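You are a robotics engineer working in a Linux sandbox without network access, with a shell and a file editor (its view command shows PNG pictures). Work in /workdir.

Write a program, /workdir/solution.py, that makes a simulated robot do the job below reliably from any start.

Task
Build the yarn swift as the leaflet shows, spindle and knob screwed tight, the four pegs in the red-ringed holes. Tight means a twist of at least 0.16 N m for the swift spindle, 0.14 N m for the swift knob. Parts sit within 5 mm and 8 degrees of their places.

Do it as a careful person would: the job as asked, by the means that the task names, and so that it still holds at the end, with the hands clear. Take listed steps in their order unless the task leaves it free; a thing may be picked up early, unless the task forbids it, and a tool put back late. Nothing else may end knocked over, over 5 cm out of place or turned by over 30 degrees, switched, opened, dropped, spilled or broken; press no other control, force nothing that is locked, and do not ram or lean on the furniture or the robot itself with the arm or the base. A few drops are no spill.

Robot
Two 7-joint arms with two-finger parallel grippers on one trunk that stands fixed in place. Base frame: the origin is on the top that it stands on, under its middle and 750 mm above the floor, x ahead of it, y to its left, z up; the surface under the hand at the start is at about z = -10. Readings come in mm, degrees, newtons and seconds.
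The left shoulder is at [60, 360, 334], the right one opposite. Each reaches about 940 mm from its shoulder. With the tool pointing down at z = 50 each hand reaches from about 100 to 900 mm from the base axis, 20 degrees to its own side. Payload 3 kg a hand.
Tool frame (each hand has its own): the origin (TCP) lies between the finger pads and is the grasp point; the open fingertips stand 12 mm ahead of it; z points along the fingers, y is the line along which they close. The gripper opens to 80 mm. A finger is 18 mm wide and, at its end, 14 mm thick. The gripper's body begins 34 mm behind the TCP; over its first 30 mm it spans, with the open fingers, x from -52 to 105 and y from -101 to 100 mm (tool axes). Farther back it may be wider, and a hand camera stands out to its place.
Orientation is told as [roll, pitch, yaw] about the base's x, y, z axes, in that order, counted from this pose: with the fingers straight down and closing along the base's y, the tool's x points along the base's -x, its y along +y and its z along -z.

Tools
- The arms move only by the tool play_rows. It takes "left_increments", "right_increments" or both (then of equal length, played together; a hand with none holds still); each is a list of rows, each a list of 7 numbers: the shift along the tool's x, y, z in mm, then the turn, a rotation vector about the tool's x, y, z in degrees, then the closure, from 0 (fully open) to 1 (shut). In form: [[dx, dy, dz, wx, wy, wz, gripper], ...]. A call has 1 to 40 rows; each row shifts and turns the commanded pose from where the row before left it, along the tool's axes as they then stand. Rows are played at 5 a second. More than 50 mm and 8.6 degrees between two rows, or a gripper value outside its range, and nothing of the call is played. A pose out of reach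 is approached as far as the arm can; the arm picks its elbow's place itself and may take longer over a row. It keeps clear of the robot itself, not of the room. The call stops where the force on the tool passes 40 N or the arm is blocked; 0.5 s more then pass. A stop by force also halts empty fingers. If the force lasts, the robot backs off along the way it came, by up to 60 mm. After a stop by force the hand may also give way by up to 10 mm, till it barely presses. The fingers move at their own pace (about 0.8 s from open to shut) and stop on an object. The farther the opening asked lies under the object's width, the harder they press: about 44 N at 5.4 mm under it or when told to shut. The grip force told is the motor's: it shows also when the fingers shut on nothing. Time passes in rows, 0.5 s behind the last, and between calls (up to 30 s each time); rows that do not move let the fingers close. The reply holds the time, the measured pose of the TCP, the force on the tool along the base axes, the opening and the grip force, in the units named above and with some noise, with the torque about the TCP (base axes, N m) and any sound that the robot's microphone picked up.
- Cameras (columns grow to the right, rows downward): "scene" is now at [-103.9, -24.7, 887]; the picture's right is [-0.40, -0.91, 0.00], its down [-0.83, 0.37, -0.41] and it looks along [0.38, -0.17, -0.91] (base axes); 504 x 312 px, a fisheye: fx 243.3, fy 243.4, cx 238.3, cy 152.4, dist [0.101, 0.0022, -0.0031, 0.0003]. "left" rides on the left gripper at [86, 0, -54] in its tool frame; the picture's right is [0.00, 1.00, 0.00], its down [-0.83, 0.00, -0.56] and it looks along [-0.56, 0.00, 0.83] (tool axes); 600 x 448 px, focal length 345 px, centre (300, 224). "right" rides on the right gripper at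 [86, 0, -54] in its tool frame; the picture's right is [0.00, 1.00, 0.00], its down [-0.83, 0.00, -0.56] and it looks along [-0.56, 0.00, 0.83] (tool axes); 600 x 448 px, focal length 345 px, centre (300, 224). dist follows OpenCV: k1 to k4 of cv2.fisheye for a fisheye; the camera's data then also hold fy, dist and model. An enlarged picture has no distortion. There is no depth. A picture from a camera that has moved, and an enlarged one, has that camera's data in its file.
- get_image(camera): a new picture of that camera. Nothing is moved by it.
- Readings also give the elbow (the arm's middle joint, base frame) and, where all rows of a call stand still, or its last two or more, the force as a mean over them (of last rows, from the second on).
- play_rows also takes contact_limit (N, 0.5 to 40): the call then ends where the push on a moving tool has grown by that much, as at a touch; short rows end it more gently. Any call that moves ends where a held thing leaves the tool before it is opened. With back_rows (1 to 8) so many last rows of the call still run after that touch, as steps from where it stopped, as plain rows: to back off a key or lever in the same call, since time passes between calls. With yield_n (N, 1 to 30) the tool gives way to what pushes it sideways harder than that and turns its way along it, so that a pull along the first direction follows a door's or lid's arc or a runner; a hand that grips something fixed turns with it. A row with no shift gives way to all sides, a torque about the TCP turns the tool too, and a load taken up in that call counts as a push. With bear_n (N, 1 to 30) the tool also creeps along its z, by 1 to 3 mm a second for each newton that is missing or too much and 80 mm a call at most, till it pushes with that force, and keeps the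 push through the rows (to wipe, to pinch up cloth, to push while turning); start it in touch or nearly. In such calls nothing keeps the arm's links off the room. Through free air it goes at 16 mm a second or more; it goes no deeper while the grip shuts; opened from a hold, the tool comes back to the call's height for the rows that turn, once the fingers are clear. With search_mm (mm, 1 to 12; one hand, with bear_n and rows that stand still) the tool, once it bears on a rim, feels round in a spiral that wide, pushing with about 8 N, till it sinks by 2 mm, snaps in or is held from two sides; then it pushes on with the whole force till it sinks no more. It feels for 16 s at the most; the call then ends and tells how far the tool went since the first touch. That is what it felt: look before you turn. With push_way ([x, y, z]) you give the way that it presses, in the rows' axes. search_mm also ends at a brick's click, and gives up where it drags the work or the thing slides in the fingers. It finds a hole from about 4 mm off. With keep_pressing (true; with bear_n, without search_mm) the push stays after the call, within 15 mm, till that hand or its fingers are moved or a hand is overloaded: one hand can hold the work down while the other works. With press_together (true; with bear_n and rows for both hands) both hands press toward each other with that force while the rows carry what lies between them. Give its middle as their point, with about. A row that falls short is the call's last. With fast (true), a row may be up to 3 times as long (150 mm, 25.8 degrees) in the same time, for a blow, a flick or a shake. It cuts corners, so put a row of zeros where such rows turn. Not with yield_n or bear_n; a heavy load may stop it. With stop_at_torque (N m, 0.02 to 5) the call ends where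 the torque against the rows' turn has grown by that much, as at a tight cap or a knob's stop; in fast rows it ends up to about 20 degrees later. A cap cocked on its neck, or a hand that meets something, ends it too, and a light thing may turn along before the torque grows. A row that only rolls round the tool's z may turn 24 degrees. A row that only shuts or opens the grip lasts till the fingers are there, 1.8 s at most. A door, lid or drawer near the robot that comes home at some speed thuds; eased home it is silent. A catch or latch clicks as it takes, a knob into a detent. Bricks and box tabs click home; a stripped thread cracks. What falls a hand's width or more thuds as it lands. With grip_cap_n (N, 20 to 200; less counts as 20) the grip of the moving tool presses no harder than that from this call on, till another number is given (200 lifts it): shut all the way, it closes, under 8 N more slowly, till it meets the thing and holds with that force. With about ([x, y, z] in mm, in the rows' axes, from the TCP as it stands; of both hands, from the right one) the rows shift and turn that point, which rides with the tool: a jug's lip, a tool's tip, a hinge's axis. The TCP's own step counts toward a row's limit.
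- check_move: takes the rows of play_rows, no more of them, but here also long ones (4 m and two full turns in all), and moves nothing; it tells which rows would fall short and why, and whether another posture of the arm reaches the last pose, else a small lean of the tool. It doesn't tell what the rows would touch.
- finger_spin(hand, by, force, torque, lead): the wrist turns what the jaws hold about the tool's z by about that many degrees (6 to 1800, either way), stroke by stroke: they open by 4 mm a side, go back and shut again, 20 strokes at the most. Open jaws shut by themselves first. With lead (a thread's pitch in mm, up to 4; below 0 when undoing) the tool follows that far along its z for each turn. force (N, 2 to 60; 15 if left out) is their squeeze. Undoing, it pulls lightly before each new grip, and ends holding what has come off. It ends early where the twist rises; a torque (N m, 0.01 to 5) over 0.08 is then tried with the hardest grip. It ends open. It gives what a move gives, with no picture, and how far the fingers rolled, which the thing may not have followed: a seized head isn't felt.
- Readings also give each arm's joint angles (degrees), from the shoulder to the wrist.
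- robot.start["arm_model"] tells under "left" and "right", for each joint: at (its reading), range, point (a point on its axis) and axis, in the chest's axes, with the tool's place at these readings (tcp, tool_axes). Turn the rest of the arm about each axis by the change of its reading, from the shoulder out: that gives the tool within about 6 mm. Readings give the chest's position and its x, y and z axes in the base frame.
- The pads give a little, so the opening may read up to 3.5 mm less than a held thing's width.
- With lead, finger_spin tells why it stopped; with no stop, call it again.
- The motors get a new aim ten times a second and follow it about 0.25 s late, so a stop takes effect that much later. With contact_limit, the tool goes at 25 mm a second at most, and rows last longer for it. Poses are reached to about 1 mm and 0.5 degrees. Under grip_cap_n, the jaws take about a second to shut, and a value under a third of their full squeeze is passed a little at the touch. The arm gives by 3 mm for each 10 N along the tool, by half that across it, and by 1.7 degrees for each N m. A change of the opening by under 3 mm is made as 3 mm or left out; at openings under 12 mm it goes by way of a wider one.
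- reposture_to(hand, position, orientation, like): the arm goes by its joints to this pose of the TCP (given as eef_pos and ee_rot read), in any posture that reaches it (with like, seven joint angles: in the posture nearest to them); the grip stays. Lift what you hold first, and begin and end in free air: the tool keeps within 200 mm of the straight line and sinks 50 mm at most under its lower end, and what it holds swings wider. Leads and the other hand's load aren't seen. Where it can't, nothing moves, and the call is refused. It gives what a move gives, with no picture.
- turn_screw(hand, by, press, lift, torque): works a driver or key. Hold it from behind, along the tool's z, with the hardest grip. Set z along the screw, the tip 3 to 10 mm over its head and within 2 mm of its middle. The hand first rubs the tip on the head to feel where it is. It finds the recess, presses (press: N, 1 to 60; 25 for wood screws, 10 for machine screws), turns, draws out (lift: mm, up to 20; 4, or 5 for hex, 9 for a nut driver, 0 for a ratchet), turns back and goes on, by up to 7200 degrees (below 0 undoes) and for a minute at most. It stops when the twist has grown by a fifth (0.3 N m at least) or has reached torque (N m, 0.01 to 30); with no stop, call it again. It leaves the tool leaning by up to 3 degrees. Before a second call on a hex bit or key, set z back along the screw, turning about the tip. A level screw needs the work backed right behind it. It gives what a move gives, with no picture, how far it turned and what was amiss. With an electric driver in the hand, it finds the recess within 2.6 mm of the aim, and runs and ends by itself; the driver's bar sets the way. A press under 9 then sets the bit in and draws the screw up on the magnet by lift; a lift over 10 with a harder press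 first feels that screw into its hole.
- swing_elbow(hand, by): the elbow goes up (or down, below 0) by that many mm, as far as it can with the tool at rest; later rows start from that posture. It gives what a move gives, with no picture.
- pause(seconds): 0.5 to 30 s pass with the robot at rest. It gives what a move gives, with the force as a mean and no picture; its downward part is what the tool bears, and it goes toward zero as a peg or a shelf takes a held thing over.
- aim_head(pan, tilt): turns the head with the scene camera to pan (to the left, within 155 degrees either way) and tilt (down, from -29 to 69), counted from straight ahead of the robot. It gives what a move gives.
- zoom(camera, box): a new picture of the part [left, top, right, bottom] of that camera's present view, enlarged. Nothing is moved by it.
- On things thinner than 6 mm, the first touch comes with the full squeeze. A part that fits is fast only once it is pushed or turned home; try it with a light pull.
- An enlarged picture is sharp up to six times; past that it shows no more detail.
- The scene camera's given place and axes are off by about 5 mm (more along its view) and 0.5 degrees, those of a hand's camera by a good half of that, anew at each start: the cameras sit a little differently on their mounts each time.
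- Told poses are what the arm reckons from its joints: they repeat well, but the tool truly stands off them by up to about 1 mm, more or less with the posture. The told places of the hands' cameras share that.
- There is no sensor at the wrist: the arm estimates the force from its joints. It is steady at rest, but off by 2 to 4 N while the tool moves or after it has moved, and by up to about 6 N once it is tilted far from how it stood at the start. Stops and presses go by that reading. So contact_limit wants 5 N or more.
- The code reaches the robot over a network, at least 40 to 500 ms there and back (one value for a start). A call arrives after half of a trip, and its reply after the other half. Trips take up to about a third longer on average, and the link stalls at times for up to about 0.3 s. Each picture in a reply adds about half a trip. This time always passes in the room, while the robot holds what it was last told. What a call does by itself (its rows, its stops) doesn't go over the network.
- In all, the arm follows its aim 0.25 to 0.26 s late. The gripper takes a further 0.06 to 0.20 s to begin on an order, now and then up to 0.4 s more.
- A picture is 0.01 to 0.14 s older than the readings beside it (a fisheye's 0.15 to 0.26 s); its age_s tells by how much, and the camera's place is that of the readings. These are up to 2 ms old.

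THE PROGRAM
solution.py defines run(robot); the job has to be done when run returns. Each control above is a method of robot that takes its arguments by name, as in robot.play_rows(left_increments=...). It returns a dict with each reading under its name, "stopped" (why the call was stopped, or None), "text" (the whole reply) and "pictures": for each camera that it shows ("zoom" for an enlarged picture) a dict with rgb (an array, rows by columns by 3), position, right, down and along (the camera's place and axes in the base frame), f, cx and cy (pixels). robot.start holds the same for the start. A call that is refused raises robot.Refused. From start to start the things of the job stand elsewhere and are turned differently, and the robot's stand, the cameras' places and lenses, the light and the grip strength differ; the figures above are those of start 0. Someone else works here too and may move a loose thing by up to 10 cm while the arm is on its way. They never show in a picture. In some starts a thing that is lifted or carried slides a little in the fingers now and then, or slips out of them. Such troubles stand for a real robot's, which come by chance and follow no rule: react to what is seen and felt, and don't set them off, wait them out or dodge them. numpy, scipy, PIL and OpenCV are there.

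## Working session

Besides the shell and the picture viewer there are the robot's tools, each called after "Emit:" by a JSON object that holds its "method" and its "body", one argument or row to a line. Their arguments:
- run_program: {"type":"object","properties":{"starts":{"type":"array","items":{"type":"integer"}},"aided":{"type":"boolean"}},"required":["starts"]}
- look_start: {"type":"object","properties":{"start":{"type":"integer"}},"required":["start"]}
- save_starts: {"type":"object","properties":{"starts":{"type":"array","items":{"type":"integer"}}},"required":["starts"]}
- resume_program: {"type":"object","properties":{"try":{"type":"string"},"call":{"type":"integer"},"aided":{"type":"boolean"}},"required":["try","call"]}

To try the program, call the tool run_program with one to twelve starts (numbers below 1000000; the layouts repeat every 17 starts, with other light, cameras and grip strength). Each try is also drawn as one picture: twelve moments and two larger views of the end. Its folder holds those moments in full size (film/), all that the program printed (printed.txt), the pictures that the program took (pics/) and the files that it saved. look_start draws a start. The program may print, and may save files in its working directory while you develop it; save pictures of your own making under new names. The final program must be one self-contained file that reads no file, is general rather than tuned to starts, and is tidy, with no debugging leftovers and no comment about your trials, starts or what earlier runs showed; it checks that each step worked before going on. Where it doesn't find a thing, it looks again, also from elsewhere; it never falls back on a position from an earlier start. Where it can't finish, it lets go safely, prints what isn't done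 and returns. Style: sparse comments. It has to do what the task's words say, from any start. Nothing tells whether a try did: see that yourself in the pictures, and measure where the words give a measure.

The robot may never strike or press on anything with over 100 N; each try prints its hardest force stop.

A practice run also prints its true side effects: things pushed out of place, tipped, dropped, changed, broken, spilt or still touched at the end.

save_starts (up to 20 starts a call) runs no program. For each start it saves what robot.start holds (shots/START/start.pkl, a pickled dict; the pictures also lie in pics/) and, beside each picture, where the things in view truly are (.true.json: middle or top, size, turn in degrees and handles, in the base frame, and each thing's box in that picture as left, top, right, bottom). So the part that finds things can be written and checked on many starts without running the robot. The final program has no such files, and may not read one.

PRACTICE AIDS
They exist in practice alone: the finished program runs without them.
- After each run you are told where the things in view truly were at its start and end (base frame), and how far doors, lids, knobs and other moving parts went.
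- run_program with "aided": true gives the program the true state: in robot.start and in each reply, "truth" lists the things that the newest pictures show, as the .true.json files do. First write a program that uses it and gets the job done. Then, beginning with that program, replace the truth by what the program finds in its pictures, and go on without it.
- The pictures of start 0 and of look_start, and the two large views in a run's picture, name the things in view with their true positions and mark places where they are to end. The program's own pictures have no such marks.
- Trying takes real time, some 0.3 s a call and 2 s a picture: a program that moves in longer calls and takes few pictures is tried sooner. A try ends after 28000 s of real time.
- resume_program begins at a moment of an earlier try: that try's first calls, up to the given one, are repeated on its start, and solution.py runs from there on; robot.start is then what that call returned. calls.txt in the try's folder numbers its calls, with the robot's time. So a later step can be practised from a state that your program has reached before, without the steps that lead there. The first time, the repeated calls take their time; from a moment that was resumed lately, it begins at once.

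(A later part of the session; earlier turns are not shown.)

```bash
cd /workdir; cat src/p1_geometry.py src/p2_shapes.py src/p3_vision.py
```

```text
"""Builds the yarn swift: spindle, washer, dark arm, pale arm, knob and four pegs.

Things are found by matching the edges of their shapes in the pictures. Each move is planned
against a model of the arms and the things, and each step is checked by sight or touch.
Lengths are in mm, angles in degrees, poses are 4 x 4 matrices in the base frame.
"""
import itertools
from collections import namedtuple
from contextlib import suppress

import cv2
import numpy as np
from numpy.linalg import inv, norm
from scipy.sparse.csgraph import dijkstra
from scipy.spatial import cKDTree
from scipy.spatial.transform import Rotation

X, Y, Z = np.eye(3)
DOWN = np.diag([-1., 1., -1., 1.])


class Setback(Exception):
    """A step did not work out and may be tried again."""


# ---------------------------------------------------------------- geometry

def unit(v):
    return v / np.maximum(norm(v, axis=-1, keepdims=True), 1e-9)


def dot(a, b):
    return (a * b).sum(-1)


def shift(*p):
    T = np.eye(4)
    T[:3, 3] = np.ravel(p)
    return T


def spin(axis, angle=1.):
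    T = np.eye(4)
    T[:3, :3] = Rotation.from_rotvec(np.multiply(axis, angle), degrees=True).as_matrix()
    return T


def frame(origin, z, x):
    T = shift(origin)
    z = unit(np.array(z, float))
    x = unit(x - z * dot(z, np.array(x)))
    T[:3, :3] = np.stack([x, np.cross(z, x), z], 1)
    return T


def carry(T, points):
    return np.asarray(points) @ np.swapaxes(T[..., :3, :3], -1, -2) + (
        T[..., None, :3, 3] if T.ndim > 2 else T[:3, 3])


def carry_edges(T, edges):
    return np.hstack([carry(T, edges[:, :3]), edges[:, 3:] @ T[:3, :3].T])


def rotvec(T):
    return Rotation.from_matrix(T[..., :3, :3]).as_rotvec(degrees=True)


def heading(v):
    return np.degrees(np.arctan2(v[1], v[0]))


def lean(T):
    return np.degrees(np.arccos(np.clip(T[2, 2], -1, 1)))


def cheapest(options, default=(np.inf, None, None)):
    return min(options, key=lambda option: option[0], default=default)


def near(A, B, distance, angle):
    return norm(A[:3, 3] - B[:3, 3]) < distance and norm(rotvec(inv(A) @ B)) < angle


def between(A, B, step, angle=8.):
    """Poses on the straight way from A to B, both included."""
    turn, way = rotvec(inv(A) @ B), B[:3, 3] - A[:3, 3]
    count = int(np.ceil(max(norm(way) / step, norm(turn) / angle, 1)))
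    return [shift(way * t) @ A @ spin(turn, t) for t in np.linspace(0, 1, count + 1)]


def solid_distance(points, solids):
    """Distance to the nearest solid; a solid is (pose, half sizes, radius added in its plan)."""
    if not solids:
        return np.full(points.shape[:-1], 1e3)
    poses, half, radius = (np.array(part, np.float32) for part in zip(*solids))
    flat = points.reshape(-1, 3).astype(np.float32)
    local = np.swapaxes(poses[:, :3, :3], 1, 2) @ (flat.T - poses[:, :3, 3:])
    x, y, z = np.swapaxes(abs(local) - half[..., None], 0, 1)

    def corner(a, b):
        return np.sqrt(np.maximum(a, 0) ** 2 + np.maximum(b, 0) ** 2) + np.minimum(np.maximum(a, b), 0)
    return corner(corner(x, y) - radius[:, None], z).min(0).reshape(points.shape[:-1])


def drum(radius, low, high, x=0., y=0.):
    return shift(x, y, (low + high) / 2), np.array([0, 0, (high - low) / 2]), radius


def brick(low, high, radius=0.):
    return shift(np.add(low, high) / 2), np.subtract(high, low) / 2, radius


# ---------------------------------------------------------------- shapes, at the kit's nominal size

def circle(radius, height, step, x=0.):
    a = np.linspace(0, 2 * np.pi, max(12, int(2 * np.pi * radius / step)), endpoint=False)
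    cos, sin = np.cos(a), np.sin(a)
    return np.stack([x + radius * cos, radius * sin, height + 0 * a, -sin, cos, 0 * a], 1)


def stroke(a, b, step):
    a, way = np.array(a, float), np.subtract(b, a)
    count = max(1, int(round(norm(way) / step)))
    t = (np.arange(count)[:, None] + .5) / count
    return np.hstack([a + t * way, np.tile(unit(way), (count, 1))])


class Shape:
    """Gives its edges as rows of a point and a direction."""

    def edges(self, eye, step):
        edges = np.vstack(self.outline(eye, step))
        rays = edges[:, None, :3] + unit(eye - edges[:, None, :3]) * np.geomspace(.6, 130, 30)[:, None]
        return edges[~self.holds(*np.moveaxis(rays, -1, 0)).any(1)]


class Turned(Shape):
    """A turned part. Its profile lists radius, height and whether a line shows there."""

    def __init__(self, profile, solids, rings=()):
        self.r, self.h, self.line = np.array([(0, profile[0][1], 0), *profile, (0, profile[-1][1], 0)]).T
        self.solids, self.rings = solids, rings

    def holds(self, x, y, z):
        return np.hypot(x, y) < np.interp(z, self.h + 1e-4 * np.arange(len(self.h)), self.r) - .25

    def outline(self, eye, step):
        r, h, dr, dh = self.r, self.h, np.diff(self.r), np.diff(self.h)
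        parts = [circle(*ring, step) for ring in self.rings]
        for i in range(1, len(r) - 1):
            ring = circle(r[i], h[i], step)
            reach = ring[:, :2] @ eye[:2] / r[i] - r[i]
            below, above = (dh[k] * reach > dr[k] * (eye[2] - h[i]) for k in (i - 1, i))
            parts.append(ring[(below != above) | (below & (self.line[i] > 0))])
            if dh[i] > 0:
                cos = (r[i] + dr[i] / dh[i] * (eye[2] - h[i])) / max(norm(eye[:2]), 1e-6)
                for a in np.arctan2(eye[1], eye[0]) + np.arccos(cos) * np.array([-1, 1]) if abs(cos) < 1 else ():
                    parts.append(stroke(*[(r[k] * np.cos(a), r[k] * np.sin(a), h[k]) for k in (i, i + 1)], step))
        return parts


class Bar(Shape):
    """An arm of the swift, along x, with its notch up or down."""
    HOLES, RINGED, THICK = (110, 140, 170), 140, 22.
    solids = [brick((-190, -15, 0), (190, 15, 22))]

    def __init__(self, notch_up):
        self.notch_up = notch_up

    def holds(self, x, y, z):
        notch = (abs(x) < 16) & ((z > 10.7) if self.notch_up else (z < 11.3))
        return (abs(x) < 189.7) & (abs(y) < 14.7) & (z > .3) & (z < 21.7) & ~notch

    def outline(self, eye, step):
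        back, face = (0, 22) if self.notch_up else (22, 0)
        parts = [circle(6.5, z, step / 2) for z in (11, back)]
        for s in (-1, 1):
            parts += [circle(5.5, z, step / 2, s * x) for x in self.HOLES for z in (0, 22)]
            parts += [circle(10.5, 22, step / 2, s * self.RINGED),
                      stroke((-190, s * 15, back), (190, s * 15, back), step * 3),
                      stroke((-15, s * 15, 11), (15, s * 15, 11), step),
                      stroke((s * 17, -15, face), (s * 17, 15, face), step)]
            parts += [stroke((s * 190, -15, z), (s * 190, 15, z), step) for z in (0, 22)]
            for y in (-15, 15):
                parts += [stroke((s * 17, y, face), (s * 190, y, face), step * 3),
                          stroke((s * 15.2, y, 11), (s * 16, y, face), step),
                          stroke((s * 190, y, 0), (s * 190, y, 22), step)]
        return parts


class Tent(Shape):
    """The leaflet: its front edge lies along x and it leans back toward y."""
    solids = [(shift(0, 79, 131) @ spin(X, 60), np.array([218, 160, 12]), 0.), brick((-218, 142, 0), (218, 200, 262))]

    def holds(self, x, y, z):
        return z < -1

    def outline(self, eye, step):
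        corners = [(-213, 0, 2), (213, 0, 2), (213, 151, 268), (-213, 151, 268)]
        facing = dot(unit(eye), [0, -.87, .49]) > .55
        return [stroke(corners[i - 1], corners[i], step) for i in range(4)] if facing else [np.zeros((0, 6))]


TOP = np.array([465., 745., 0.])
PEG_TOP = [(9, 16, 1), (9, 21, 0), (6.5, 29, 0), (6.5, 99.8, 0), (9.3, 108.1, 0), (6, 116, 1)]
PEG_SOLIDS = [drum(9, 16, 24), drum(6.5, 0, 116), drum(9.3, 104, 114)]
STANDS = {'washer on block': [drum(32, -24, -16), drum(14, -24, 0), drum(6, 0, 8)], 'peg in block': [drum(34, -5, 16)]}
SHAPES = {
    'foot': Turned([(83, 0, 0), (84.9, 1.7, 0), (84.8, 31, 0), (81.8, 36, 0), (60.6, 49.7, 0), (21.8, 52.3, 1),
                    (21.8, 55.7, 1), (4.9, 56, 0), (4.9, 67, 0), (4.2, 67.7, 0), (3.9, 69.8, 1)],
                   [drum(85, 0, 38), drum(70, 0, 48), drum(22, 0, 55), drum(5, 0, 70)]),
    'spindle': Turned([(16, 0, 1), (16, 16, 1), (18, 24.8, 0), (18, 60, 0), (13.1, 68.2, 0), (18, 78, 0),
                       (18, 85.2, 1), (5.9, 85.3, 0), (5.9, 113.2, 1), (4, 113.4, 0), (4, 123.5, 0), (3.3, 125, 1)],
                      [drum(18, 0, 85), drum(6, 0, 125)]),
    'washer': Turned([(28, 0, 1), (28, 4, 1)], [drum(28, 0, 4)], rings=[(6.5, 4)]),
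    'washer on block': Turned([(31.3, -24, 0), (32, -23.2, 0), (32, -16.6, 0), (31, -16, 0), (14, -16, 0), (14, 0, 0),
                               (28, 0, 1), (28, 4, 1)], [drum(28, 0, 4)] + STANDS['washer on block'], rings=[(6.5, 4)]),
    'knob': Turned([(11, 0, 1), (11, 13, 1), (15.9, 17.1, 0), (15.9, 28.7, 0), (14.3, 31.7, 0), (6, 36, 0)],
                   [drum(11, 0, 36), drum(16, 15, 33)], rings=[(4.3, 0)]),
    'peg': Turned([(3.5, 0, 0), (5, 2.5, 0), (5, 16, 0)] + PEG_TOP, PEG_SOLIDS),
    'peg in block': Turned(PEG_TOP, PEG_SOLIDS + STANDS['peg in block']),
    'ring': Turned([(10.5, 21.9, 0), (10.5, 22, 1)], [], rings=[(5.6, 22)]),
    'dark arm': Bar(notch_up=True),
    'pale arm': Bar(notch_up=False),
    'leaflet': Tent(),
}


def lying(height, middle, tilt=90):
    return shift(0, 0, height) @ spin(Y, tilt) @ shift(0, 0, -middle)


# The ways in which a thing can rest on the table, the usual one first:
# its shape, its pose, the step of the turns to try, and the slack of the search.
RESTS = {
    'foot': [('foot', np.eye(4), 360, 5.)],
    'washer': [('washer on block', shift(0, 0, 24), 360, 2.), ('washer', np.eye(4), 360, 2.),
               ('washer', lying(7, 2, 10), 60, 2.), ('washer', lying(19, 2, 40), 20, 2.)],
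    'knob': [('knob', lying(height, 18, tilt), step, 2.) for height, tilt, step in
             ((18, 0, 360), (15.7, 74, 20), (16.1, 94, 20), (19, 152, 30), (19, 118, 20), (18, 180, 360))],
    'spindle': [('spindle', lying(18, 55), 7.5, 3.), ('spindle', np.eye(4), 360, 2.)],
    'peg': [('peg in block', shift(0, 0, 5), 360, 1.6), ('peg', lying(9.2, 58), 6, 2.5),
            ('peg', lying(21, 58, 104), 6, 2.5), ('peg', shift(0, 0, 21), 360, 1.6)],
    'leaflet': [('leaflet', np.eye(4), 5, 12.)],
}
for _kind in ('dark arm', 'pale arm'):
    RESTS[_kind] = [(_kind, shift(-Bar.RINGED, 0, 0), 2, 3.), (_kind, shift(0, 11, 15) @ spin(X, 90), 180, 2.5),
                    (_kind, shift(0, 0, 22) @ spin(X, 180), 360, 2.5)]


def scaled(T, scale):
    return shift(T[:3, 3] * (scale - 1)) @ T


def place_solids(T, solids, scale=1.):
    return [(T @ scaled(P, scale), half * scale, r * scale) for P, half, r in solids]


class Thing:
    def __init__(self, kind, form, pose, scale, score=0.):
        self.kind, self.form, self.pose, self.scale, self.score = kind, form, pose, scale, score
        self.paleness, self.misses, self.socket = 0., 0, None

    def moved(self, move, score=0.):
        growth = norm(move[:3, 0])
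        return Thing(self.kind, self.form, move @ self.pose / [growth, growth, growth, 1], self.scale * growth, score)

    @property
    def shape(self):
        return SHAPES[self.form]

    @property
    def is_bar(self):
        return isinstance(self.shape, Bar)

    @property
    def spot(self):
        return self.pose[:3, 3]

    @property
    def spine(self):
        return carry(self.pose, self.balls()[:, :3])

    @property
    def middle(self):
        return self.spine.mean(0)

    @property
    def heights(self):
        return np.vstack([self.edges(self.spot + 1e3 * side, 4) for side in (X, Y, Z)])[:, 2]

    def at(self, *point):
        return carry(self.pose, np.multiply(point, self.scale))

    def solids(self):
        return place_solids(self.pose, self.shape.solids, self.scale)

    def edges(self, eye, step, move=np.eye(4)):
        T = move @ self.pose * [self.scale, self.scale, self.scale, 1]
        return carry_edges(T, self.shape.edges(carry(inv(T), eye), step))

    def balls(self):
        """Balls that cover it, in its own frame."""
        if isinstance(self.shape, Turned):
            radius, low, high = self.shape.r.max(), self.shape.h[0], self.shape.h[-1]
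            end = min(radius, high - low) / 2
            balls = [(0, 0, z, radius) for z in np.linspace(low + end, high - end, 6)]
        else:
            balls = [(x, 0, 11, 19) for x in np.linspace(-178, 178, 15)]
        return np.column_stack([np.multiply(balls, self.scale), np.full(len(balls), 25)])


# ---------------------------------------------------------------- seeing

class View:
    """One undistorted picture with its camera, and the solids that may hide things in it."""

    def __init__(self, picture, correction=np.eye(4), blockers=()):
        self.pose = correction @ frame(picture['position'], picture['along'], np.array(picture['right']))
        self.f, self.middle = picture['f'], np.array([picture['cx'], picture['cy']]) - .5
        mix = np.array([[.33, .33, .33], [.8, -.8, 0], [.3, .3, -.6]], np.float32)
        colours = picture['rgb'].astype(np.float32) @ mix.T
        self.colours = colours / (np.median(colours[..., 0]) / 2 + 55)
        self.size = np.array(colours.shape[1::-1])
        self.blockers, self.fields = list(blockers), {}

    @property
    def eye(self):
        return self.pose[:3, 3]

    def pixels(self, points, pose=None):
        p = carry(inv(self.pose if pose is None else pose), points)
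        return self.middle + self.f * p[..., :2] / np.maximum(p[..., 2:], 1)

    def frames(self, points, margin=3):
        uv = self.pixels(points)
        return ((uv > margin) & (uv < self.size - 1 - margin)).all(-1)

    def pixel_size(self, point):
        return max(dot(point - self.eye, self.pose[:3, 2]), 40) / self.f

    def normals(self, edges):
        along = self.pixels(edges[:, :3] + .1 * edges[:, 3:]) - self.pixels(edges[:, :3])
        return unit(along[:, ::-1] * [1, -1])

    def sample(self, pixels, sigma):
        """The blurred colours at an array of pixels."""
        flat = pixels.reshape(-1, 2)
        low = np.clip(flat.min(0) - 3 * sigma - 1, 0, self.size - 2).astype(int)
        high = np.clip(flat.max(0) + 3 * sigma + 2, low + 2, self.size).astype(int)
        patch = cv2.GaussianBlur(self.colours[low[1]:high[1], low[0]:high[0]], (0, 0), sigma)
        grid = np.float32(pixels - low).reshape(-1, *pixels.shape[-2:])
        return cv2.remap(patch, grid, None, cv2.INTER_LINEAR,
                         borderMode=cv2.BORDER_REPLICATE).reshape(*pixels.shape[:-1], 3)

    def field(self, spread):
        """The direction of the edges round each pixel, as a vector of twice their angle."""
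        spread = 2 ** (round(2 * np.log2(spread)) / 2)
        if spread not in self.fields:
            sigma, uu, vv, uv = max(.7, spread / 3), 0, 0, 0
            for channel in cv2.split(self.colours):
                smooth = cv2.GaussianBlur(channel, (0, 0), sigma)
                du, dv = (cv2.Sobel(smooth, -1, *way, scale=sigma / 8) for way in ((1, 0), (0, 1)))
                uu, vv, uv = uu + du * du, vv + dv * dv, uv + du * dv
            field = np.dstack([uu - vv, 2 * uv]) / (uu + vv + .02 ** 2 + 3 * np.median(uu + vv))[..., None]
            self.fields = dict([*self.fields.items()][-2:])
            self.fields[spread] = cv2.GaussianBlur(field, (0, 0), spread)
        return self.fields[spread]

    def hides(self, points, solids):
        way, hidden = unit(self.eye - points), np.zeros(len(points), bool)
        far, t = .8 * norm(self.eye - points, axis=1), np.full(len(points), 1.5)
        for _ in range(24):
            room = solid_distance(points + way * np.minimum(t, far)[:, None], solids)
            hidden |= room < -.3
            t += np.maximum(room, 1.5 + .02 * t)
        return hidden

    def expected_edges(self, thing, solids, move=np.eye(4)):
        edges = thing.edges(self.eye, np.clip(7 * self.pixel_size(thing.spot), 1, 4), move)
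        edges = edges[self.frames(edges[:, :3])]
        return edges[~self.hides(edges[:, :3], self.blockers + solids)] if len(edges) else edges

    def colour(self, points):
        """Median brightness, redness and yellowness at those of the points that are in the picture."""
        points = points[self.frames(points)]
        return np.median(self.sample(self.pixels(points), 1), axis=0) if len(points) else np.zeros(3)

    def nearest_edges(self, edges, reach):
        """For each expected edge point: how far aside a real edge runs, and how clear that is."""
        step = max(1., reach / 6)
        offsets = np.arange(-int(reach / step) - 2, int(reach / step) + 3) * step
        normal = self.normals(edges)[:, None]
        spots = self.pixels(edges[:, :3])[:, None] + normal * offsets[:, None]
        along = 1.5 * step * normal[..., ::-1] * [1, -1]
        left, middle, right = self.sample(np.stack([spots - along, spots, spots + along]), .7 * step)
        strip = (left + middle + right) / 3
        slope = norm(strip[:, 2:] - strip[:, :-2], axis=-1) / 2
        before, peak, after = slope[:, :-2], slope[:, 1:-1], slope[:, 2:]
        sharp = (peak >= before) & (peak > after) & (peak > norm(right - left, axis=-1)[:, 2:-2] / 2)
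        aside = offsets[2:-2] + step * (after - before) / np.maximum(2 * (2 * peak - before - after), 1e-6)
        best = np.arange(len(edges)), (sharp * np.sqrt(peak) * np.exp(-(offsets[2:-2] / reach) ** 2)).argmax(1)
        clear = (sharp * peak ** 2 / (peak ** 2 + .018 ** 2))[best]
        return np.where(clear > 0, aside[best], 0), clear


def ring_and_wood(view, holes, scale):
    """The colours just round some holes and a little farther out."""
    return [view.colour(np.vstack([hole + circle(radius * scale, 0, 3)[:, :3] for hole in holes]))
            for radius in (8.2, 13)]


def redness(view, hole, scale):
    ring, wood = ring_and_wood(view, [hole], scale)
    return (ring[1] - ring[2]) / (ring[0] + .2) - (wood[1] - wood[2]) / (wood[0] + .2)


def paleness(view, bar):
    ring, wood = ring_and_wood(view, [bar.at(x, 0, Bar.THICK) for x in (-Bar.RINGED, Bar.RINGED)], bar.scale)
    return (wood[0] + .05) / (ring[0] + .05)


def nudge(pivot, x):
    """A small move (shift, rotation vector and perhaps growth) given in the frame `pivot`."""
    return pivot @ shift(x[:3]) @ spin(x[3:6]) @ np.diag([1 + sum(x[6:])] * 3 + [1]) @ inv(pivot)


def solve(observe, spread, reach):
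    """Finds the numbers x, expected at 0 +- spread, that lay the model's edges on the pictures' edges.

    observe(x) lists (view, edges, project), where project(x) gives those edges' pixels.
    Returns x and the share of the expected edges that was seen.
    """
    spread = np.array(spread, float)
    free, x = np.flatnonzero(spread), np.zeros(len(spread))
    for window in reach * np.array([1, .7, .45, .25, .1, 0]):
        terms = []
        for view, edges, project in observe(x):
            if len(edges) < 6:
                continue
            size = view.pixel_size(edges[:, :3].mean(0))
            pixels = max(window / size, 2.5, .6 / size)
            aside, clear = view.nearest_edges(edges, pixels)
            normal, here = view.normals(edges), project(x)
            J = np.stack([dot(project(x + .001 * np.eye(len(x))[i]) - here, normal) / .001 for i in free], 1)
            terms.append(np.column_stack([aside, clear, np.full(len(edges), pixels / 3.5),
                                          np.full(len(edges), min(1, 40 / len(edges))), J]))
        if not terms:
            return x, 0.
        terms = np.vstack(terms)
        (aside, clear, noise, share), J = terms.T[:4], terms[:, 4:]
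        miss = aside / 2
        for _ in range(5):
            weight = share * clear / (noise ** 2 + miss ** 2)
            step = np.linalg.solve((J.T * weight) @ J + np.diag(spread[free] ** -2),
                                   (J.T * weight) @ aside - x[free] / spread[free] ** 2)
            miss = aside - J @ step
        x[free] += step
    return x, float((clear * np.exp(-(miss / noise / 1.6) ** 2)).sum() / (len(miss) + 6))


def fit(view, things, spread, reach, pivot, solids=(), starts=(np.eye(4),)):
    """The move that lays the things on their picture, and its score.

    spread is the doubt in their shift and turn about `pivot`, after one of the starting moves; solids may hide them.
    """
    def attempt(start):
        def observe(x):
            move = start @ nudge(pivot, x)
            edges = np.vstack([view.expected_edges(thing, [*solids] + place_solids(
                move, [solid for other in things if other is not thing for solid in other.solids()]), move)
                for thing in things])
            yield view, edges, lambda y: view.pixels(carry(start @ nudge(pivot, y) @ inv(move), edges[:, :3]))

        x, score = solve(observe, spread, reach)
        return start @ nudge(pivot, x), score

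    return max(map(attempt, starts), key=lambda result: result[1])


def search(view, thing, turns, spots, slack, count, axis=Z):
    """The most promising moves of a thing, from the origin to one of the spots and by one of the turns."""
    best, which = np.full(len(spots), -1.), np.zeros(len(spots))
    tiles = np.unique(np.floor(spots[:, :2] / (.2 * view.eye[2] + 15 * slack)), axis=0, return_inverse=True)[1].ravel()
    for members in (np.flatnonzero(tiles == i) for i in np.unique(tiles)):
        middle = spots[members].mean(0)
        moves = np.float32((spots[members] - middle) @ view.pose[:3, :3])
        field = view.field(slack / view.pixel_size(middle + thing.spot))
        for turn in turns:
            edges = thing.edges(view.eye, 2.5 * slack, shift(middle) @ spin(axis, turn))
            edges = edges[::max(1, len(edges) // 50)]
            if not len(edges):
                continue
            p = np.float32(carry(inv(view.pose), edges[:, :3]))
            zoom = np.float32(view.f) / np.maximum(p[:, 2] + moves[:, 2:], 1)
            u, v = ((p[:, i] + moves[:, i:i + 1]) * zoom + np.float32(view.middle[i]) for i in (0, 1))
            nu, nv = view.normals(edges).T
            wanted = np.float32(np.stack([nu * nu - nv * nv, 2 * nu * nv], 1))
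            wanted -= .85 * wanted.mean(0)  # so that mere parallel lines count for little
            score = (cv2.remap(field, u, v, cv2.INTER_LINEAR).reshape(len(members), -1) @ wanted.ravel()
                     / norm(wanted, axis=1).sum())
            better = score > best[members]
            best[members[better]], which[members[better]] = score[better], turn
    return peaks(best, which, spots, 5 * slack, count, axis)


def peaks(scores, turns, spots, apart, count, axis=Z):
    found = []
    while len(found) < count and len(scores) and scores.max() > .03:
        i = scores.argmax()
        found.append(shift(spots[i]) @ spin(axis, turns[i]))
        scores[norm(spots - spots[i], axis=1) < apart] = -1
    return found


def search_plan(view, marking, rectangles, height, pitch, turns, count):
    """The poses in which weighted rectangles best match what `marking` marks in a plan of the table."""
    grid, matches = np.mgrid[-500:1300:pitch, -1300:1300:pitch, :1][..., 0].T + height * Z, []
    plan = np.float32(marking(view.sample(view.pixels(grid), pitch / 2.5), grid))
    for turn in turns:
        kernel = np.zeros((201, 201), np.float32)
        for x, y, weight in rectangles:
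            corners = carry(spin(Z, turn), [(x, y, 0), (-x, y, 0), (-x, -y, 0), (x, -y, 0)])
            cv2.polylines(kernel, [np.int32(corners[:, :2] / pitch + 100.5)], True, weight)
        kernel /= kernel[kernel > 0].sum()
        matches.append(cv2.filter2D(plan, -1, kernel, borderType=cv2.BORDER_CONSTANT).ravel())
    return peaks(np.max(matches, 0), turns[np.argmax(matches, 0)], grid.reshape(-1, 3), 80, count)


def find_top(view):
    """The pose of the table's top, told by the reddish band that runs round it."""
    def bands(plan, _):
        return np.minimum(
            5 * cv2.morphologyEx(plan[..., 1] / (plan[..., 0] + .3), cv2.MORPH_TOPHAT, np.ones((6, 6))), 1)
    rims = [(*(TOP[:2] - inset), weight)
            for inset, weight in ((4, .6), (14, 1), (24, 1), (34, .6), (74, -2), (-36, -1))]
    for top in search_plan(view, bands, rims, 0, 10, np.arange(-66, 67, 1.5), 1):
        return top
    raise Setback('the table was not found')


def find_streaks(view, height, scale, free):
    """The poses in which something of an arm's size stands out from the free part of the table."""
    def streaks(plan, grid):
        plan = np.uint8(np.clip(100 * plan + [0, 100, 100], 0, 255))
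        return np.minimum(norm(np.float32(plan) - cv2.medianBlur(plan, 25), axis=-1) / 25, 1) * free(grid)
    rectangles = [(185 * scale, 2, 1), (185 * scale, 8, 1), (210 * scale, 45, -1)]
    return search_plan(view, streaks, rectangles, height, 6, np.arange(0, 180, 3), 3)
```

```bash
cd /workdir; cat src/p4_kinematics.py src/p5_arm.py
```

```text
# ---------------------------------------------------------------- the robot's body

SIDES = {'left': 1, 'right': -1}
LOWEST = np.array([-164, -99, -164, 6, -164, -33, -209.])
HIGHEST = np.array([164, 99, 164, 174, 164, 179, 119.])
STROKE = {1: (100., -190.), -1: (-190., 100.)}
REST = np.array([50., -45, 0, 95, 0, 130, -45])
UPPER_ARM, ELBOW, FOREARM, WRIST, HAND = 316., 82.5, 384., 88., 207.
FIXTURES = [drum(55, -20, 75), brick((-30, -32, 75), (80, 32, 135)), drum(70, 800, 1000, x=-135),
            (spin(Y, -12.5) @ shift(0, 0, 460), np.array([0, 0, 460]), 38)]
for _y in (-360, 360):
    FIXTURES += [brick((-100, _y - 95, -20), (150, _y + 95, 5)), drum(64, 0, 390, 60, _y),
                 brick((-25, _y - 5, 0), (60, _y + 5, 130), 70)]
# What each arm's own control keeps it out of: the two bases and the mast.
KEEP_OUT = {side: [brick((-25, 360 * side, 0), (60, 360 * side, 160), 102), drum(107.5, 0, 165, 60, -360 * side),
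                   brick((-25, -360 * side, 0), (60, -360 * side, 160), 102),
                   (spin(Y, -12.5) @ shift(0, 0, 620), np.array([0, 0, 300]), 62)] for side in (1, -1)}
# A ball is a middle, a radius and the room wanted round it.
HAND_BALLS = np.array(
    [(0, y, z, 21, 25) for y in range(-81, 82, 27) for z in (-55, -78)]
    + [(-34, 0, -66, 21, 25), (48, 0, -66, 22, 25), (87, 0, -58, 27, 25)]
    + [(0, y, -125, 30, 25) for y in (-55, 55)] + [(0, 0, z, 48, 30) for z in (-130, -175, -225)], float)
LINK_BALLS = 10
ROLLING_BALLS = np.array([(87 * np.cos(a), 87 * np.sin(a), -62, 29, 35) for a in np.radians(range(0, 360, 24))])


def finger_balls(gap):
    return np.array([(0, side * (gap / 2 + out), z, r, 10) for side in (-1, 1)
                     for out, z, r in ((7, 4, 8.5), (9, -10, 10.5), (13, -25, 13))])


def finger_solids(gap):
    return [brick((-x, side * (gap / 2 + out) - out, low), (x, side * (gap / 2 + out) + out, high))
            for side in (-1, 1) for x, out, low, high in ((9.5, 7.7, -6, 12.7), (10, 10, -18, -6), (11, 14, -45, -18))]


def pad_edges(gap):
    """The edges of the dark finger pads that the hand's camera sees, in the tool's frame."""
    lines = [((8.8, 2, 9.6), (8.8, 8, 9.6)), ((8.8, 9.36, -4), (8.8, 9.36, 8)), ((8.8, 2, -5.46), (8.8, 6, -5.46)),
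             ((7, 8.17, -5.46), (-7, 8.17, -5.46)), ((-8.7, 1.5, -5.46), (-8.7, 6.5, -5.46))]
    return np.vstack([stroke(*(np.add(line, (0, gap / 2, 0)) * (1, side, 1)), .6)
                      for line in lines for side in (-1, 1)])


def place_balls(T, balls):
    middles = carry(T, balls[:, :3])
    return np.concatenate([middles, np.broadcast_to(balls[:, 3:], middles.shape[:-1] + (2,))], -1)


def clears(poses, balls, solids):
    balls = place_balls(np.array(poses), balls)
    return (solid_distance(balls[..., :3], solids) - balls[..., 3] >= .1 * balls[..., 4]).all()


def ball_solids(balls):
    return [drum(r, z - .8 * r, z + .8 * r, x, y) for x, y, z, r, _ in balls]


def ball_distance(balls, others):
    """Room between each ball's middle and the nearest of the other balls."""
    return (norm(balls[..., :, None, :3] - others[..., None, :, :3], axis=-1) - others[..., None, :, 3]).min(-1)


def outward(point):
    """The level direction away from the nearer shoulder."""
    return unit(np.array([point[0] - 60, point[1] - np.copysign(360, point[1]), 0]))


def turned(v, axis, angle):
    a = np.radians(angle)[:, None]
    return v * np.cos(a) + np.cross(axis, v) * np.sin(a) + axis * dot(axis, v)[:, None] * (1 - np.cos(a))


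def signed_angle(a, b, axis):
    return np.degrees(np.arctan2(dot(np.cross(a, b), axis), dot(a, b)))


class Linkage:
    """Kinematics of one arm, for many postures at once."""

    def __init__(self, side):
        self.shoulder = np.array([60., 360. * side, 334.])
        self.sense = np.array([-side, 1] * 3 + [-side], float)

    def chain(self, q):
        """A point on each joint's axis, the axes, and the tool's pose."""
        q = np.atleast_2d(q) * self.sense
        axes = [np.tile(Y, (len(q), 1)), np.tile(Z, (len(q), 1))]
        for angle in q.T:
            axes.append(turned(axes[-2], axes[-1], angle))
        _, a1, a2, a3, a4, a5, a6, z, y = axes
        shoulder = self.shoulder + 0 * a1
        elbow = shoulder + UPPER_ARM * a3 + ELBOW * np.cross(a4, a3)
        wrist = elbow + FOREARM * a5 - ELBOW * np.cross(a4, a5)
        flange = wrist - WRIST * np.cross(a6, z)
        tool = np.tile(np.eye(4), (len(q), 1, 1))
        tool[:, :3] = np.stack([np.cross(y, z), y, z, flange + HAND * z], -1)
        return (np.stack([shoulder] * 3 + [elbow, wrist, wrist, flange], 1),
                np.stack([a1, a2, a3, a4, a5, a6, z], 1), tool)

    def balls(self, q):
        """Balls that cover the links, the shoulder's two first, and the tool's pose."""
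        points, axes, tool = self.chain(q)
        joint, along, offset, radius = np.array([
            (0, 1, -65, 60), (0, 1, 65, 60), (0, 2, 220, 62), (3, 3, -45, 62), (3, 3, 45, 62),
            (4, 4, -290, 62), (4, 4, -210, 62), (4, 4, -130, 62), (4, 5, -50, 55), (4, 5, 50, 55)]).T
        middle = points[:, joint] + axes[:, along] * offset[:, None]
        return np.dstack([middle, radius + 0 * middle[..., 0], 40 + 0 * middle[..., 0]]), tool

    def postures(self, T, step=2.):
        """All postures that put the tool at T, stepping through the last joint."""
        q7 = np.tile(np.arange(LOWEST[6], HIGHEST[6], step) * self.sense[6], 2)
        branch = np.repeat([1, -1], len(q7) // 2)
        x, y, z, p = T[:3].T
        cos, sin = np.cos(np.radians(q7))[:, None], np.sin(np.radians(q7))[:, None]
        x6, a6 = cos * x - sin * y, sin * x + cos * y
        span = p - HAND * z + WRIST * x6 - self.shoulder
        a, b = UPPER_ARM * FOREARM - ELBOW ** 2, (UPPER_ARM + FOREARM) * ELBOW
        with np.errstate(invalid='ignore'):
            stretch = (dot(span, span) - UPPER_ARM ** 2 - FOREARM ** 2) / 2 - ELBOW ** 2
            q4 = np.arctan2(b, a) + np.arccos(stretch / np.hypot(a, b))
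            cos, sin = np.cos(q4)[:, None], np.sin(q4)[:, None]
            ahead = UPPER_ARM * cos + ELBOW * sin + FOREARM
            q6 = np.arctan2(-dot(span, x6), span @ z) + branch * np.arccos(
                ahead[:, 0] / np.hypot(dot(span, x6), span @ z))
        a5 = np.cos(q6)[:, None] * z - np.sin(q6)[:, None] * x6
        across = (span - ahead * a5) / (ELBOW * cos - UPPER_ARM * sin - ELBOW)
        a4, a3 = np.cross(a5, across), cos * a5 - sin * across
        found = []
        for way in (1, -1):
            q1 = np.arctan2(way * a3[:, 1], way * a3[:, 0])
            a2 = np.stack([-np.sin(q1), np.cos(q1), 0 * q1], 1)
            found.append(np.stack([
                np.degrees(q1), way * np.degrees(np.arccos(np.clip(a3[:, 2], -1, 1))),
                signed_angle(a2, a4, a3), np.degrees(q4), signed_angle(a4, a6, a5),
                (np.degrees(q6) + 90) % 360 - 90, q7], 1))
        q = np.vstack(found) * self.sense
        return q[((q > LOWEST) & (q < HIGHEST)).all(1)]

    def follow(self, q, T):
        """The postures after a short move of the tool to T, and by how much they miss it."""
        for _ in range(3):
            points, axes, tool = self.chain(q)
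            miss = np.hstack([(T[:3, 3] - tool[:, :3, 3]) / 300, np.radians(rotvec(T @ inv(tool)))])
            J = np.dstack([np.cross(axes, tool[:, None, :3, 3] - points) / 300, axes])
            step = J @ np.linalg.solve(np.swapaxes(J, 1, 2) @ J + 1e-4 * np.eye(6), miss[..., None])
            q = q + np.degrees(step[..., 0]) * self.sense
        return q, norm(miss, axis=1) * 300


def strain(q):
    """How awkward a posture is: elbow swung aside, or joints near their ends."""
    room = np.minimum(q - LOWEST, HIGHEST - q) - [6, 6, 6, 3, 6, 6, 6]
    cost = (abs(q) @ [.02, 0, .15, 0, .1, 0, 0]
            + 12 * (np.clip(1 - room / [25, 15, 25, 8, 25, 20, 25], 0, 1) ** 2).sum(-1))
    return cost + .15 * np.maximum(abs(q[..., 0]) - 100, 0) + np.where(room.min(-1) < 0, np.inf, 0)


# ---------------------------------------------------------------- one arm

def shortest_way(postures, passable):
    """Indices that lead from the first posture to the second, or None; legs are only checked when needed."""
    length, checked = norm((postures[:, None] - postures) * [1, 1, 1, 1, .6, .6, .3], axis=-1) + 15, set()
    while True:
        before = dijkstra(length, indices=0, return_predecessors=True)[1]
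        if before[1] < 0:
            return None
        way = [1]
        while way[0]:
            way.insert(0, before[way[0]])
        legs = set(zip(way, way[1:])) - checked
        if not legs:
            return way
        checked |= legs
        for i, j in legs:
            if not passable(postures[i], postures[j]):
                length[i, j] = length[j, i] = np.inf


class Arm:
    def __init__(self, cell, name):
        self.cell, self.name, self.side = cell, name, SIDES[name]
        self.linkage = Linkage(self.side)
        self.closure = float(np.clip(1 - self.gap / 80, 0, 1))
        self.load, self.hold, self.grip = None, None, None
        self.trail, self.barred, self.last_route = [], [], []
        picture = cell.robot.start['pictures'][name]
        self.lens = {key: picture[key] for key in ('f', 'cx', 'cy')}
        self.size = np.array(picture['rgb'].shape[1::-1])
        self.mount = inv(self.tool) @ frame(picture['position'], picture['along'], np.array(picture['right']))
        self.mount_error = np.eye(4)

    def reading(self, key):
        return np.array(self.cell.readings[f'{self.name}_{key}'], float)

    @property
    def other(self):
        return next(arm for arm in self.cell.arms if arm is not self)

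    @property
    def joints(self):
        return self.reading('joint angles')

    @property
    def gap(self):
        return float(self.reading('finger_gap'))

    @property
    def tool(self):
        turn = Rotation.from_euler('xyz', self.reading('ee_rot'), degrees=True)
        return shift(self.reading('eef_pos')) @ spin(turn.as_rotvec(degrees=True)) @ DOWN

    @property
    def gripping(self):
        return self.closure == 1 and self.gap > 4

    @property
    def keep_out(self):
        return [(pose, half, radius - min(3 * self.cell.setbacks, 15)) for pose, half, radius in KEEP_OUT[self.side]]

    def tool_balls(self):
        load = [place_balls(self.hold, self.load.balls())] if self.load else []
        return np.vstack([HAND_BALLS, finger_balls(self.gap), *load])

    def body(self, q=None):
        links, tool = self.linkage.balls(self.joints if q is None else q)
        return np.vstack([links[0], place_balls(tool[0], self.tool_balls())])

    # planning

    def crowding(self, q, carried, solids, other):
        """For each posture and ball: 0 with all the room it wants, 1 at a touch."""
        links, tool = self.linkage.balls(q)
        balls = np.hstack([links[:, 2:], place_balls(tool, carried)])
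        room = np.minimum(solid_distance(balls[..., :3], solids), ball_distance(balls, other) - 10)
        first, last = links.shape[1] - 2, links.shape[1] - 2 + len(HAND_BALLS)
        room[:, first:] = np.minimum(room[:, first:], ball_distance(balls[:, first:], links[:, :3]) - 15)
        room[:, :last] = np.minimum(room[:, :last], balls[:, :last, 2] - self.cell.table)
        return np.maximum(1 - (room - balls[..., 3]) / balls[..., 4], 0)

    def reach(self, path, gap, solids, limit=np.inf, other=None, rolling=False):
        """The cost of running the tool through the poses of `path`, and the posture to begin in."""
        carried, solids = np.vstack([HAND_BALLS, finger_balls(gap)] + [ROLLING_BALLS] * rolling), solids + self.keep_out
        poses = [path[-1]] + [T for a, b in zip(path[::-1], path[-2::-1]) for T in between(a, b, 40, 20)[1:]]
        if not clears(poses, carried, solids):
            return np.inf, None
        q = self.linkage.postures(path[-1])
        q = q[np.argsort(strain(q))]
        q = q[np.unique(np.round(q[:, [0, 2]] / 25), axis=0, return_index=True)[1]] if len(q) else q
        q = q[np.argsort(strain(q))][:8]
        q = q[strain(q) < limit]
        if not len(q):
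            return np.inf, None
        track, cost = [q], strain(q)
        for T in poses[1:]:
            q, miss = self.linkage.follow(q, T)
            swing = abs(q - track[-1]).max(1)
            cost = np.maximum(cost, strain(q) + np.where((miss < .5) & (swing < 30), 0, np.inf))
            track.append(q)
        other = self.other.body(REST) if other is None else other
        crowding = self.crowding(np.vstack(track), carried, solids, other).reshape(len(track), len(q), -1).max(0)
        cost = cost + 10 * (crowding ** 2).sum(1) + np.where(crowding.max(1) < .9, 0, np.inf)
        return cost.min() + 40 * sum(near(T, old, 60, 20) for T in path for old in self.barred), q[cost.argmin()]

    def route(self, goal, floor, avoid):
        """Postures that lead to `goal` through free air."""
        carried, solids, other = self.tool_balls(), self.cell.solids() + self.keep_out, self.other.body()
        nodes = [self.joints, goal]
        for q, slant in itertools.product(nodes[:2], (0, 1)):
            T = self.linkage.chain(q)[2][0]
            for distance in (40, 80, 120, 160, 200, 240):
                q = self.linkage.follow(np.atleast_2d(q),
                                        shift(distance * unit(Z + slant * outward(T[:3, 3]))) @ T)[0][0]
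                nodes.append(q)
        for q1, (q2, q4), share in itertools.product(
                range(-30, 91, 30), ((-35, 138), (-10, 118), (-25, 110)), (0, .5, 1)):
            nodes.append([q1, q2, 0, q4, 0, 180 - q2 - q4, goal[6] + share * (self.joints[6] - goal[6])])

        def tightness(track):
            balls = place_balls(self.linkage.chain(track)[2], carried)
            depth = floor - (balls[..., 2] - balls[..., 3]).min(1)
            return np.column_stack([self.crowding(track, carried, solids, other), depth / 60])

        def passable(a, b):
            track = np.linspace(a, b, 2 + int(abs(a - b).max() / 3))
            return all(abs(track - q).max(1).min() > 4 for q in avoid) and (tightness(track) <= allowed).all()

        nodes, dice = np.array([*nodes, *self.last_route]), np.random.default_rng(0)
        allowed = np.maximum(tightness(nodes[:2]).max(0) + .05, .3)
        for scatter in (12, 25, 50, 0):
            usable = np.isfinite(strain(nodes)) & (tightness(nodes) <= allowed).all(1)
            nodes = nodes[usable | (np.arange(len(nodes)) < 2)]
            way = shortest_way(nodes, passable)
            if way:
                return nodes[way]
            nodes = np.vstack([nodes, *(nodes[:2, None] + dice.normal(0, scatter, (2, 60, 7)))])
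        raise Setback(f'no free way for the {self.name} arm')

    # moving

    def travel(self, goal):
        """Goes to a posture, above all that stands on the table."""
        self.retreat()
        self.barred.append(self.linkage.chain(goal)[2][0])
        avoid, start = [], self.joints
        for _ in range(3):
            way = self.route(goal, self.cell.floor, avoid)
            steps = [q for a, b in zip(way, way[1:]) for q in np.linspace(a, b, 2 + int(abs(a - b)[:6].max() / 45))[1:]]
            for q in steps:
                if not self.reposture(q):
                    avoid.append((self.joints + q) / 2)
                    break
            else:
                self.barred.pop()
                self.last_route = way
                self.play([[0] * 6])
                return
        if abs(self.joints - start).max() < 1:
            self.creep(self.route(REST, self.cell.floor, [])[1])
        raise Setback(f'the {self.name} arm found no way')

    def creep(self, q):
        """Goes by rows some way toward a posture, out of a spot where joint moves are refused."""
        way = q - self.joints
        track = np.linspace(self.joints, self.joints + way * 30 / max(abs(way).max(), 30), 31)
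        self.trace(self.linkage.chain(track)[2], contact_limit=12)

    def reposture(self, q):
        T = self.linkage.chain(q)[2][0]
        angles = Rotation.from_matrix((T @ DOWN)[:3, :3]).as_euler('xyz', degrees=True)
        try:
            reply = self.cell.call('reposture_to', hand=self.name, position=T[:3, 3].tolist(),
                                   orientation=angles.tolist(), like=q.tolist())
        except self.cell.robot.Refused:
            return False
        if reply['stopped']:
            raise Setback(f'the {self.name} arm was stopped on its way ({reply["stopped"]})')
        return abs(self.joints - q).max() < 25

    @property
    def parked(self):
        return abs(self.joints - REST).max() < 6

    def park(self):
        if not self.parked:
            self.travel(REST)

    def visit(self, goal):
        self.other.park()
        self.travel(goal)

    def play(self, rows, **options):
        """Plays rows of shift and turn at the present closure; tells why they stopped, if they did."""
        rows = [[*map(float, row), self.closure] for row in rows]
        for first in range(0, len(rows), 40):
            reply = self.cell.call('play_rows', **{f'{self.name}_increments': rows[first:first + 40]}, **options)
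            if reply['stopped']:
                return reply['stopped']
        return None

    def move(self, goal, step=30., **options):
        """Moves the tool in a straight line."""
        return self.trace(between(self.tool, goal, step, 7), **options)

    def trace(self, poses, **options):
        steps = [inv(a) @ b for a, b in zip(poses, poses[1:])]
        return self.play([[*T[:3, 3], *rotvec(T)] for T in steps] + [[0] * 6], **options)

    def go(self, goal, touch=10., exact=False):
        """Moves through air that should be free, and makes sure of arriving."""
        for _ in range(3):
            if near(self.tool, goal, *((.2, .15) if exact else (1.5, 1))):
                return
            start = self.tool
            if self.move(goal, contact_limit=touch):
                back = start[:3, 3] - self.tool[:3, 3]
                self.move(shift(unit(back) * min(norm(back), 10)) @ self.tool)
                break
        if not near(self.tool, goal, 2, 1.5):
            self.barred.append(goal)
            raise Setback(f'the {self.name} hand did not get through')

    def lower(self, goal, force):
        """Moves slowly down to a pose, or till something keeps on bearing the tool; tells how far short it stays."""
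        short = np.inf
        while True:
            stopped = self.move(goal, 1.5, contact_limit=force)
            before, short = short, self.tool[2, 3] - goal[2, 3]
            if not stopped or short < 1.5 or short > before - .7:
                return min(short, before)

    def rise(self, height):
        self.move(shift(0, 0, height) @ self.tool)

    def retreat(self):
        """Goes back through the points that were marked on the way in."""
        while self.trail:
            self.move(shift(self.trail.pop() - self.tool[:3, 3]) @ self.tool, 15)

    def roll(self, angle, sink=0., **options):
        """Turns the tool clockwise about its own axis."""
        count = 1 + int(abs(angle) / 22)
        return self.play([[0, 0, sink / count, 0, 0, angle / count]] * count, **options)

    def wind(self, reading):
        self.roll(self.side * (self.joints[6] - reading))

    @property
    def roll_left(self):
        return self.side * (self.joints[6] - STROKE[self.side][1])

    def turn_about(self, point, angle, sink=0.):
        """Turns the tool clockwise about the upright line through a point."""
        self.trace([shift(point - t * sink * Z) @ spin(Z, -t * angle) @ shift(-point) @ self.tool
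                    for t in np.linspace(0, 1, 2 + int(abs(angle) / 8))])

    def open(self, gap):
        self.closure = float(np.clip(1 - gap / 80, 0, 1))
        self.play([[0] * 6] * 2)

    def shut(self, cap=200.):
        self.closure = 1.
        self.play([[0] * 6] * 3, grip_cap_n=cap)

    # looking

    def faces(self, point):
        p = carry(inv(self.tool @ self.mount), point)
        return (abs(p[:2]) < .9 * p[2] * self.size / 2 / self.lens['f']).all()

    def look(self, points=None, margin=15.):
        """A picture from the hand's camera, enlarged on the given points."""
        tool = self.tool
        box = np.array([[0, 0], self.size])
        if points is not None:
            p = carry(inv(tool @ self.mount), np.atleast_2d(points))
            depth = np.maximum(p[:, 2:], 30)
            uv = ([self.lens['cx'], self.lens['cy']]
                  + self.lens['f'] * (p[:, :2] + margin * np.array([[[-1]], [[1]]])) / depth)
            low, high = np.clip(uv.min((0, 1)), 0, self.size), np.clip(uv.max((0, 1)), 0, self.size)
            half = self.size / 2 * max(((high - low) / self.size).max(), .22)
            middle = np.clip((low + high) / 2, half, self.size - half)
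            box = np.array([middle - half, middle + half])
        picture = self.cell.zoom(self.name, box)
        links = np.vstack([self.body()[:5], self.other.body()[:LINK_BALLS + len(HAND_BALLS)]])
        fingers = [solid for arm in self.cell.arms for solid in place_solids(arm.tool, finger_solids(arm.gap))]
        return View(picture, tool @ self.mount_error @ inv(tool), FIXTURES + fingers + ball_solids(links))


def adjust_mount(foot, sights, lens, gap):
    """Fits the foot and the error of a hand camera's mount to pictures of the foot and, last, of the finger pads.

    The unknowns: the foot's move (7), the mount's error (6) and the arm's drift at the far height (2).
    """
    def observe(x, start, chosen):
        for tool, view, far in chosen:
            def move(y):
                y = y + start
                subject = tool if far is None else shift(*(far * y[13:]), 0) @ nudge(foot.pose, y[:7])
                return inv(nudge(tool @ shift(lens), y[7:13])) @ subject
            edges = carry_edges(move(x), pad_edges(gap)) if far is None else view.expected_edges(foot, [], move(x))
            yield view, edges, lambda y: view.pixels(carry(move(y) @ inv(move(x)), edges[:, :3]))

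    def improve(start, chosen, spread, reach):
        x, score = solve(lambda x: observe(x, start, chosen), spread, reach)
        return start + x, score

    x, spread = np.zeros(15), [15, 15, 8, 0, 0, 0, .03, 3, 3, 3, .25, .25, .25, .5, .5]
    for reach in (20, 8, 4):
        x, _ = improve(x, sights[:-1], spread, reach)
    both = np.concatenate([sights[0][0][:3, 2], np.eye(15)[9, 3:]])
    x, _ = max((improve(x + depth * both, sights[-1:], [0] * 7 + [1] * 3 + [0] * 5, 2) for depth in range(-12, 13, 2)),
               key=lambda option: option[1])
    for reach in (3, 1.5):
        x, score = improve(x, sights, spread, reach)
    return foot.moved(nudge(foot.pose, x[:7]), score), nudge(shift(lens), x[7:13])
```

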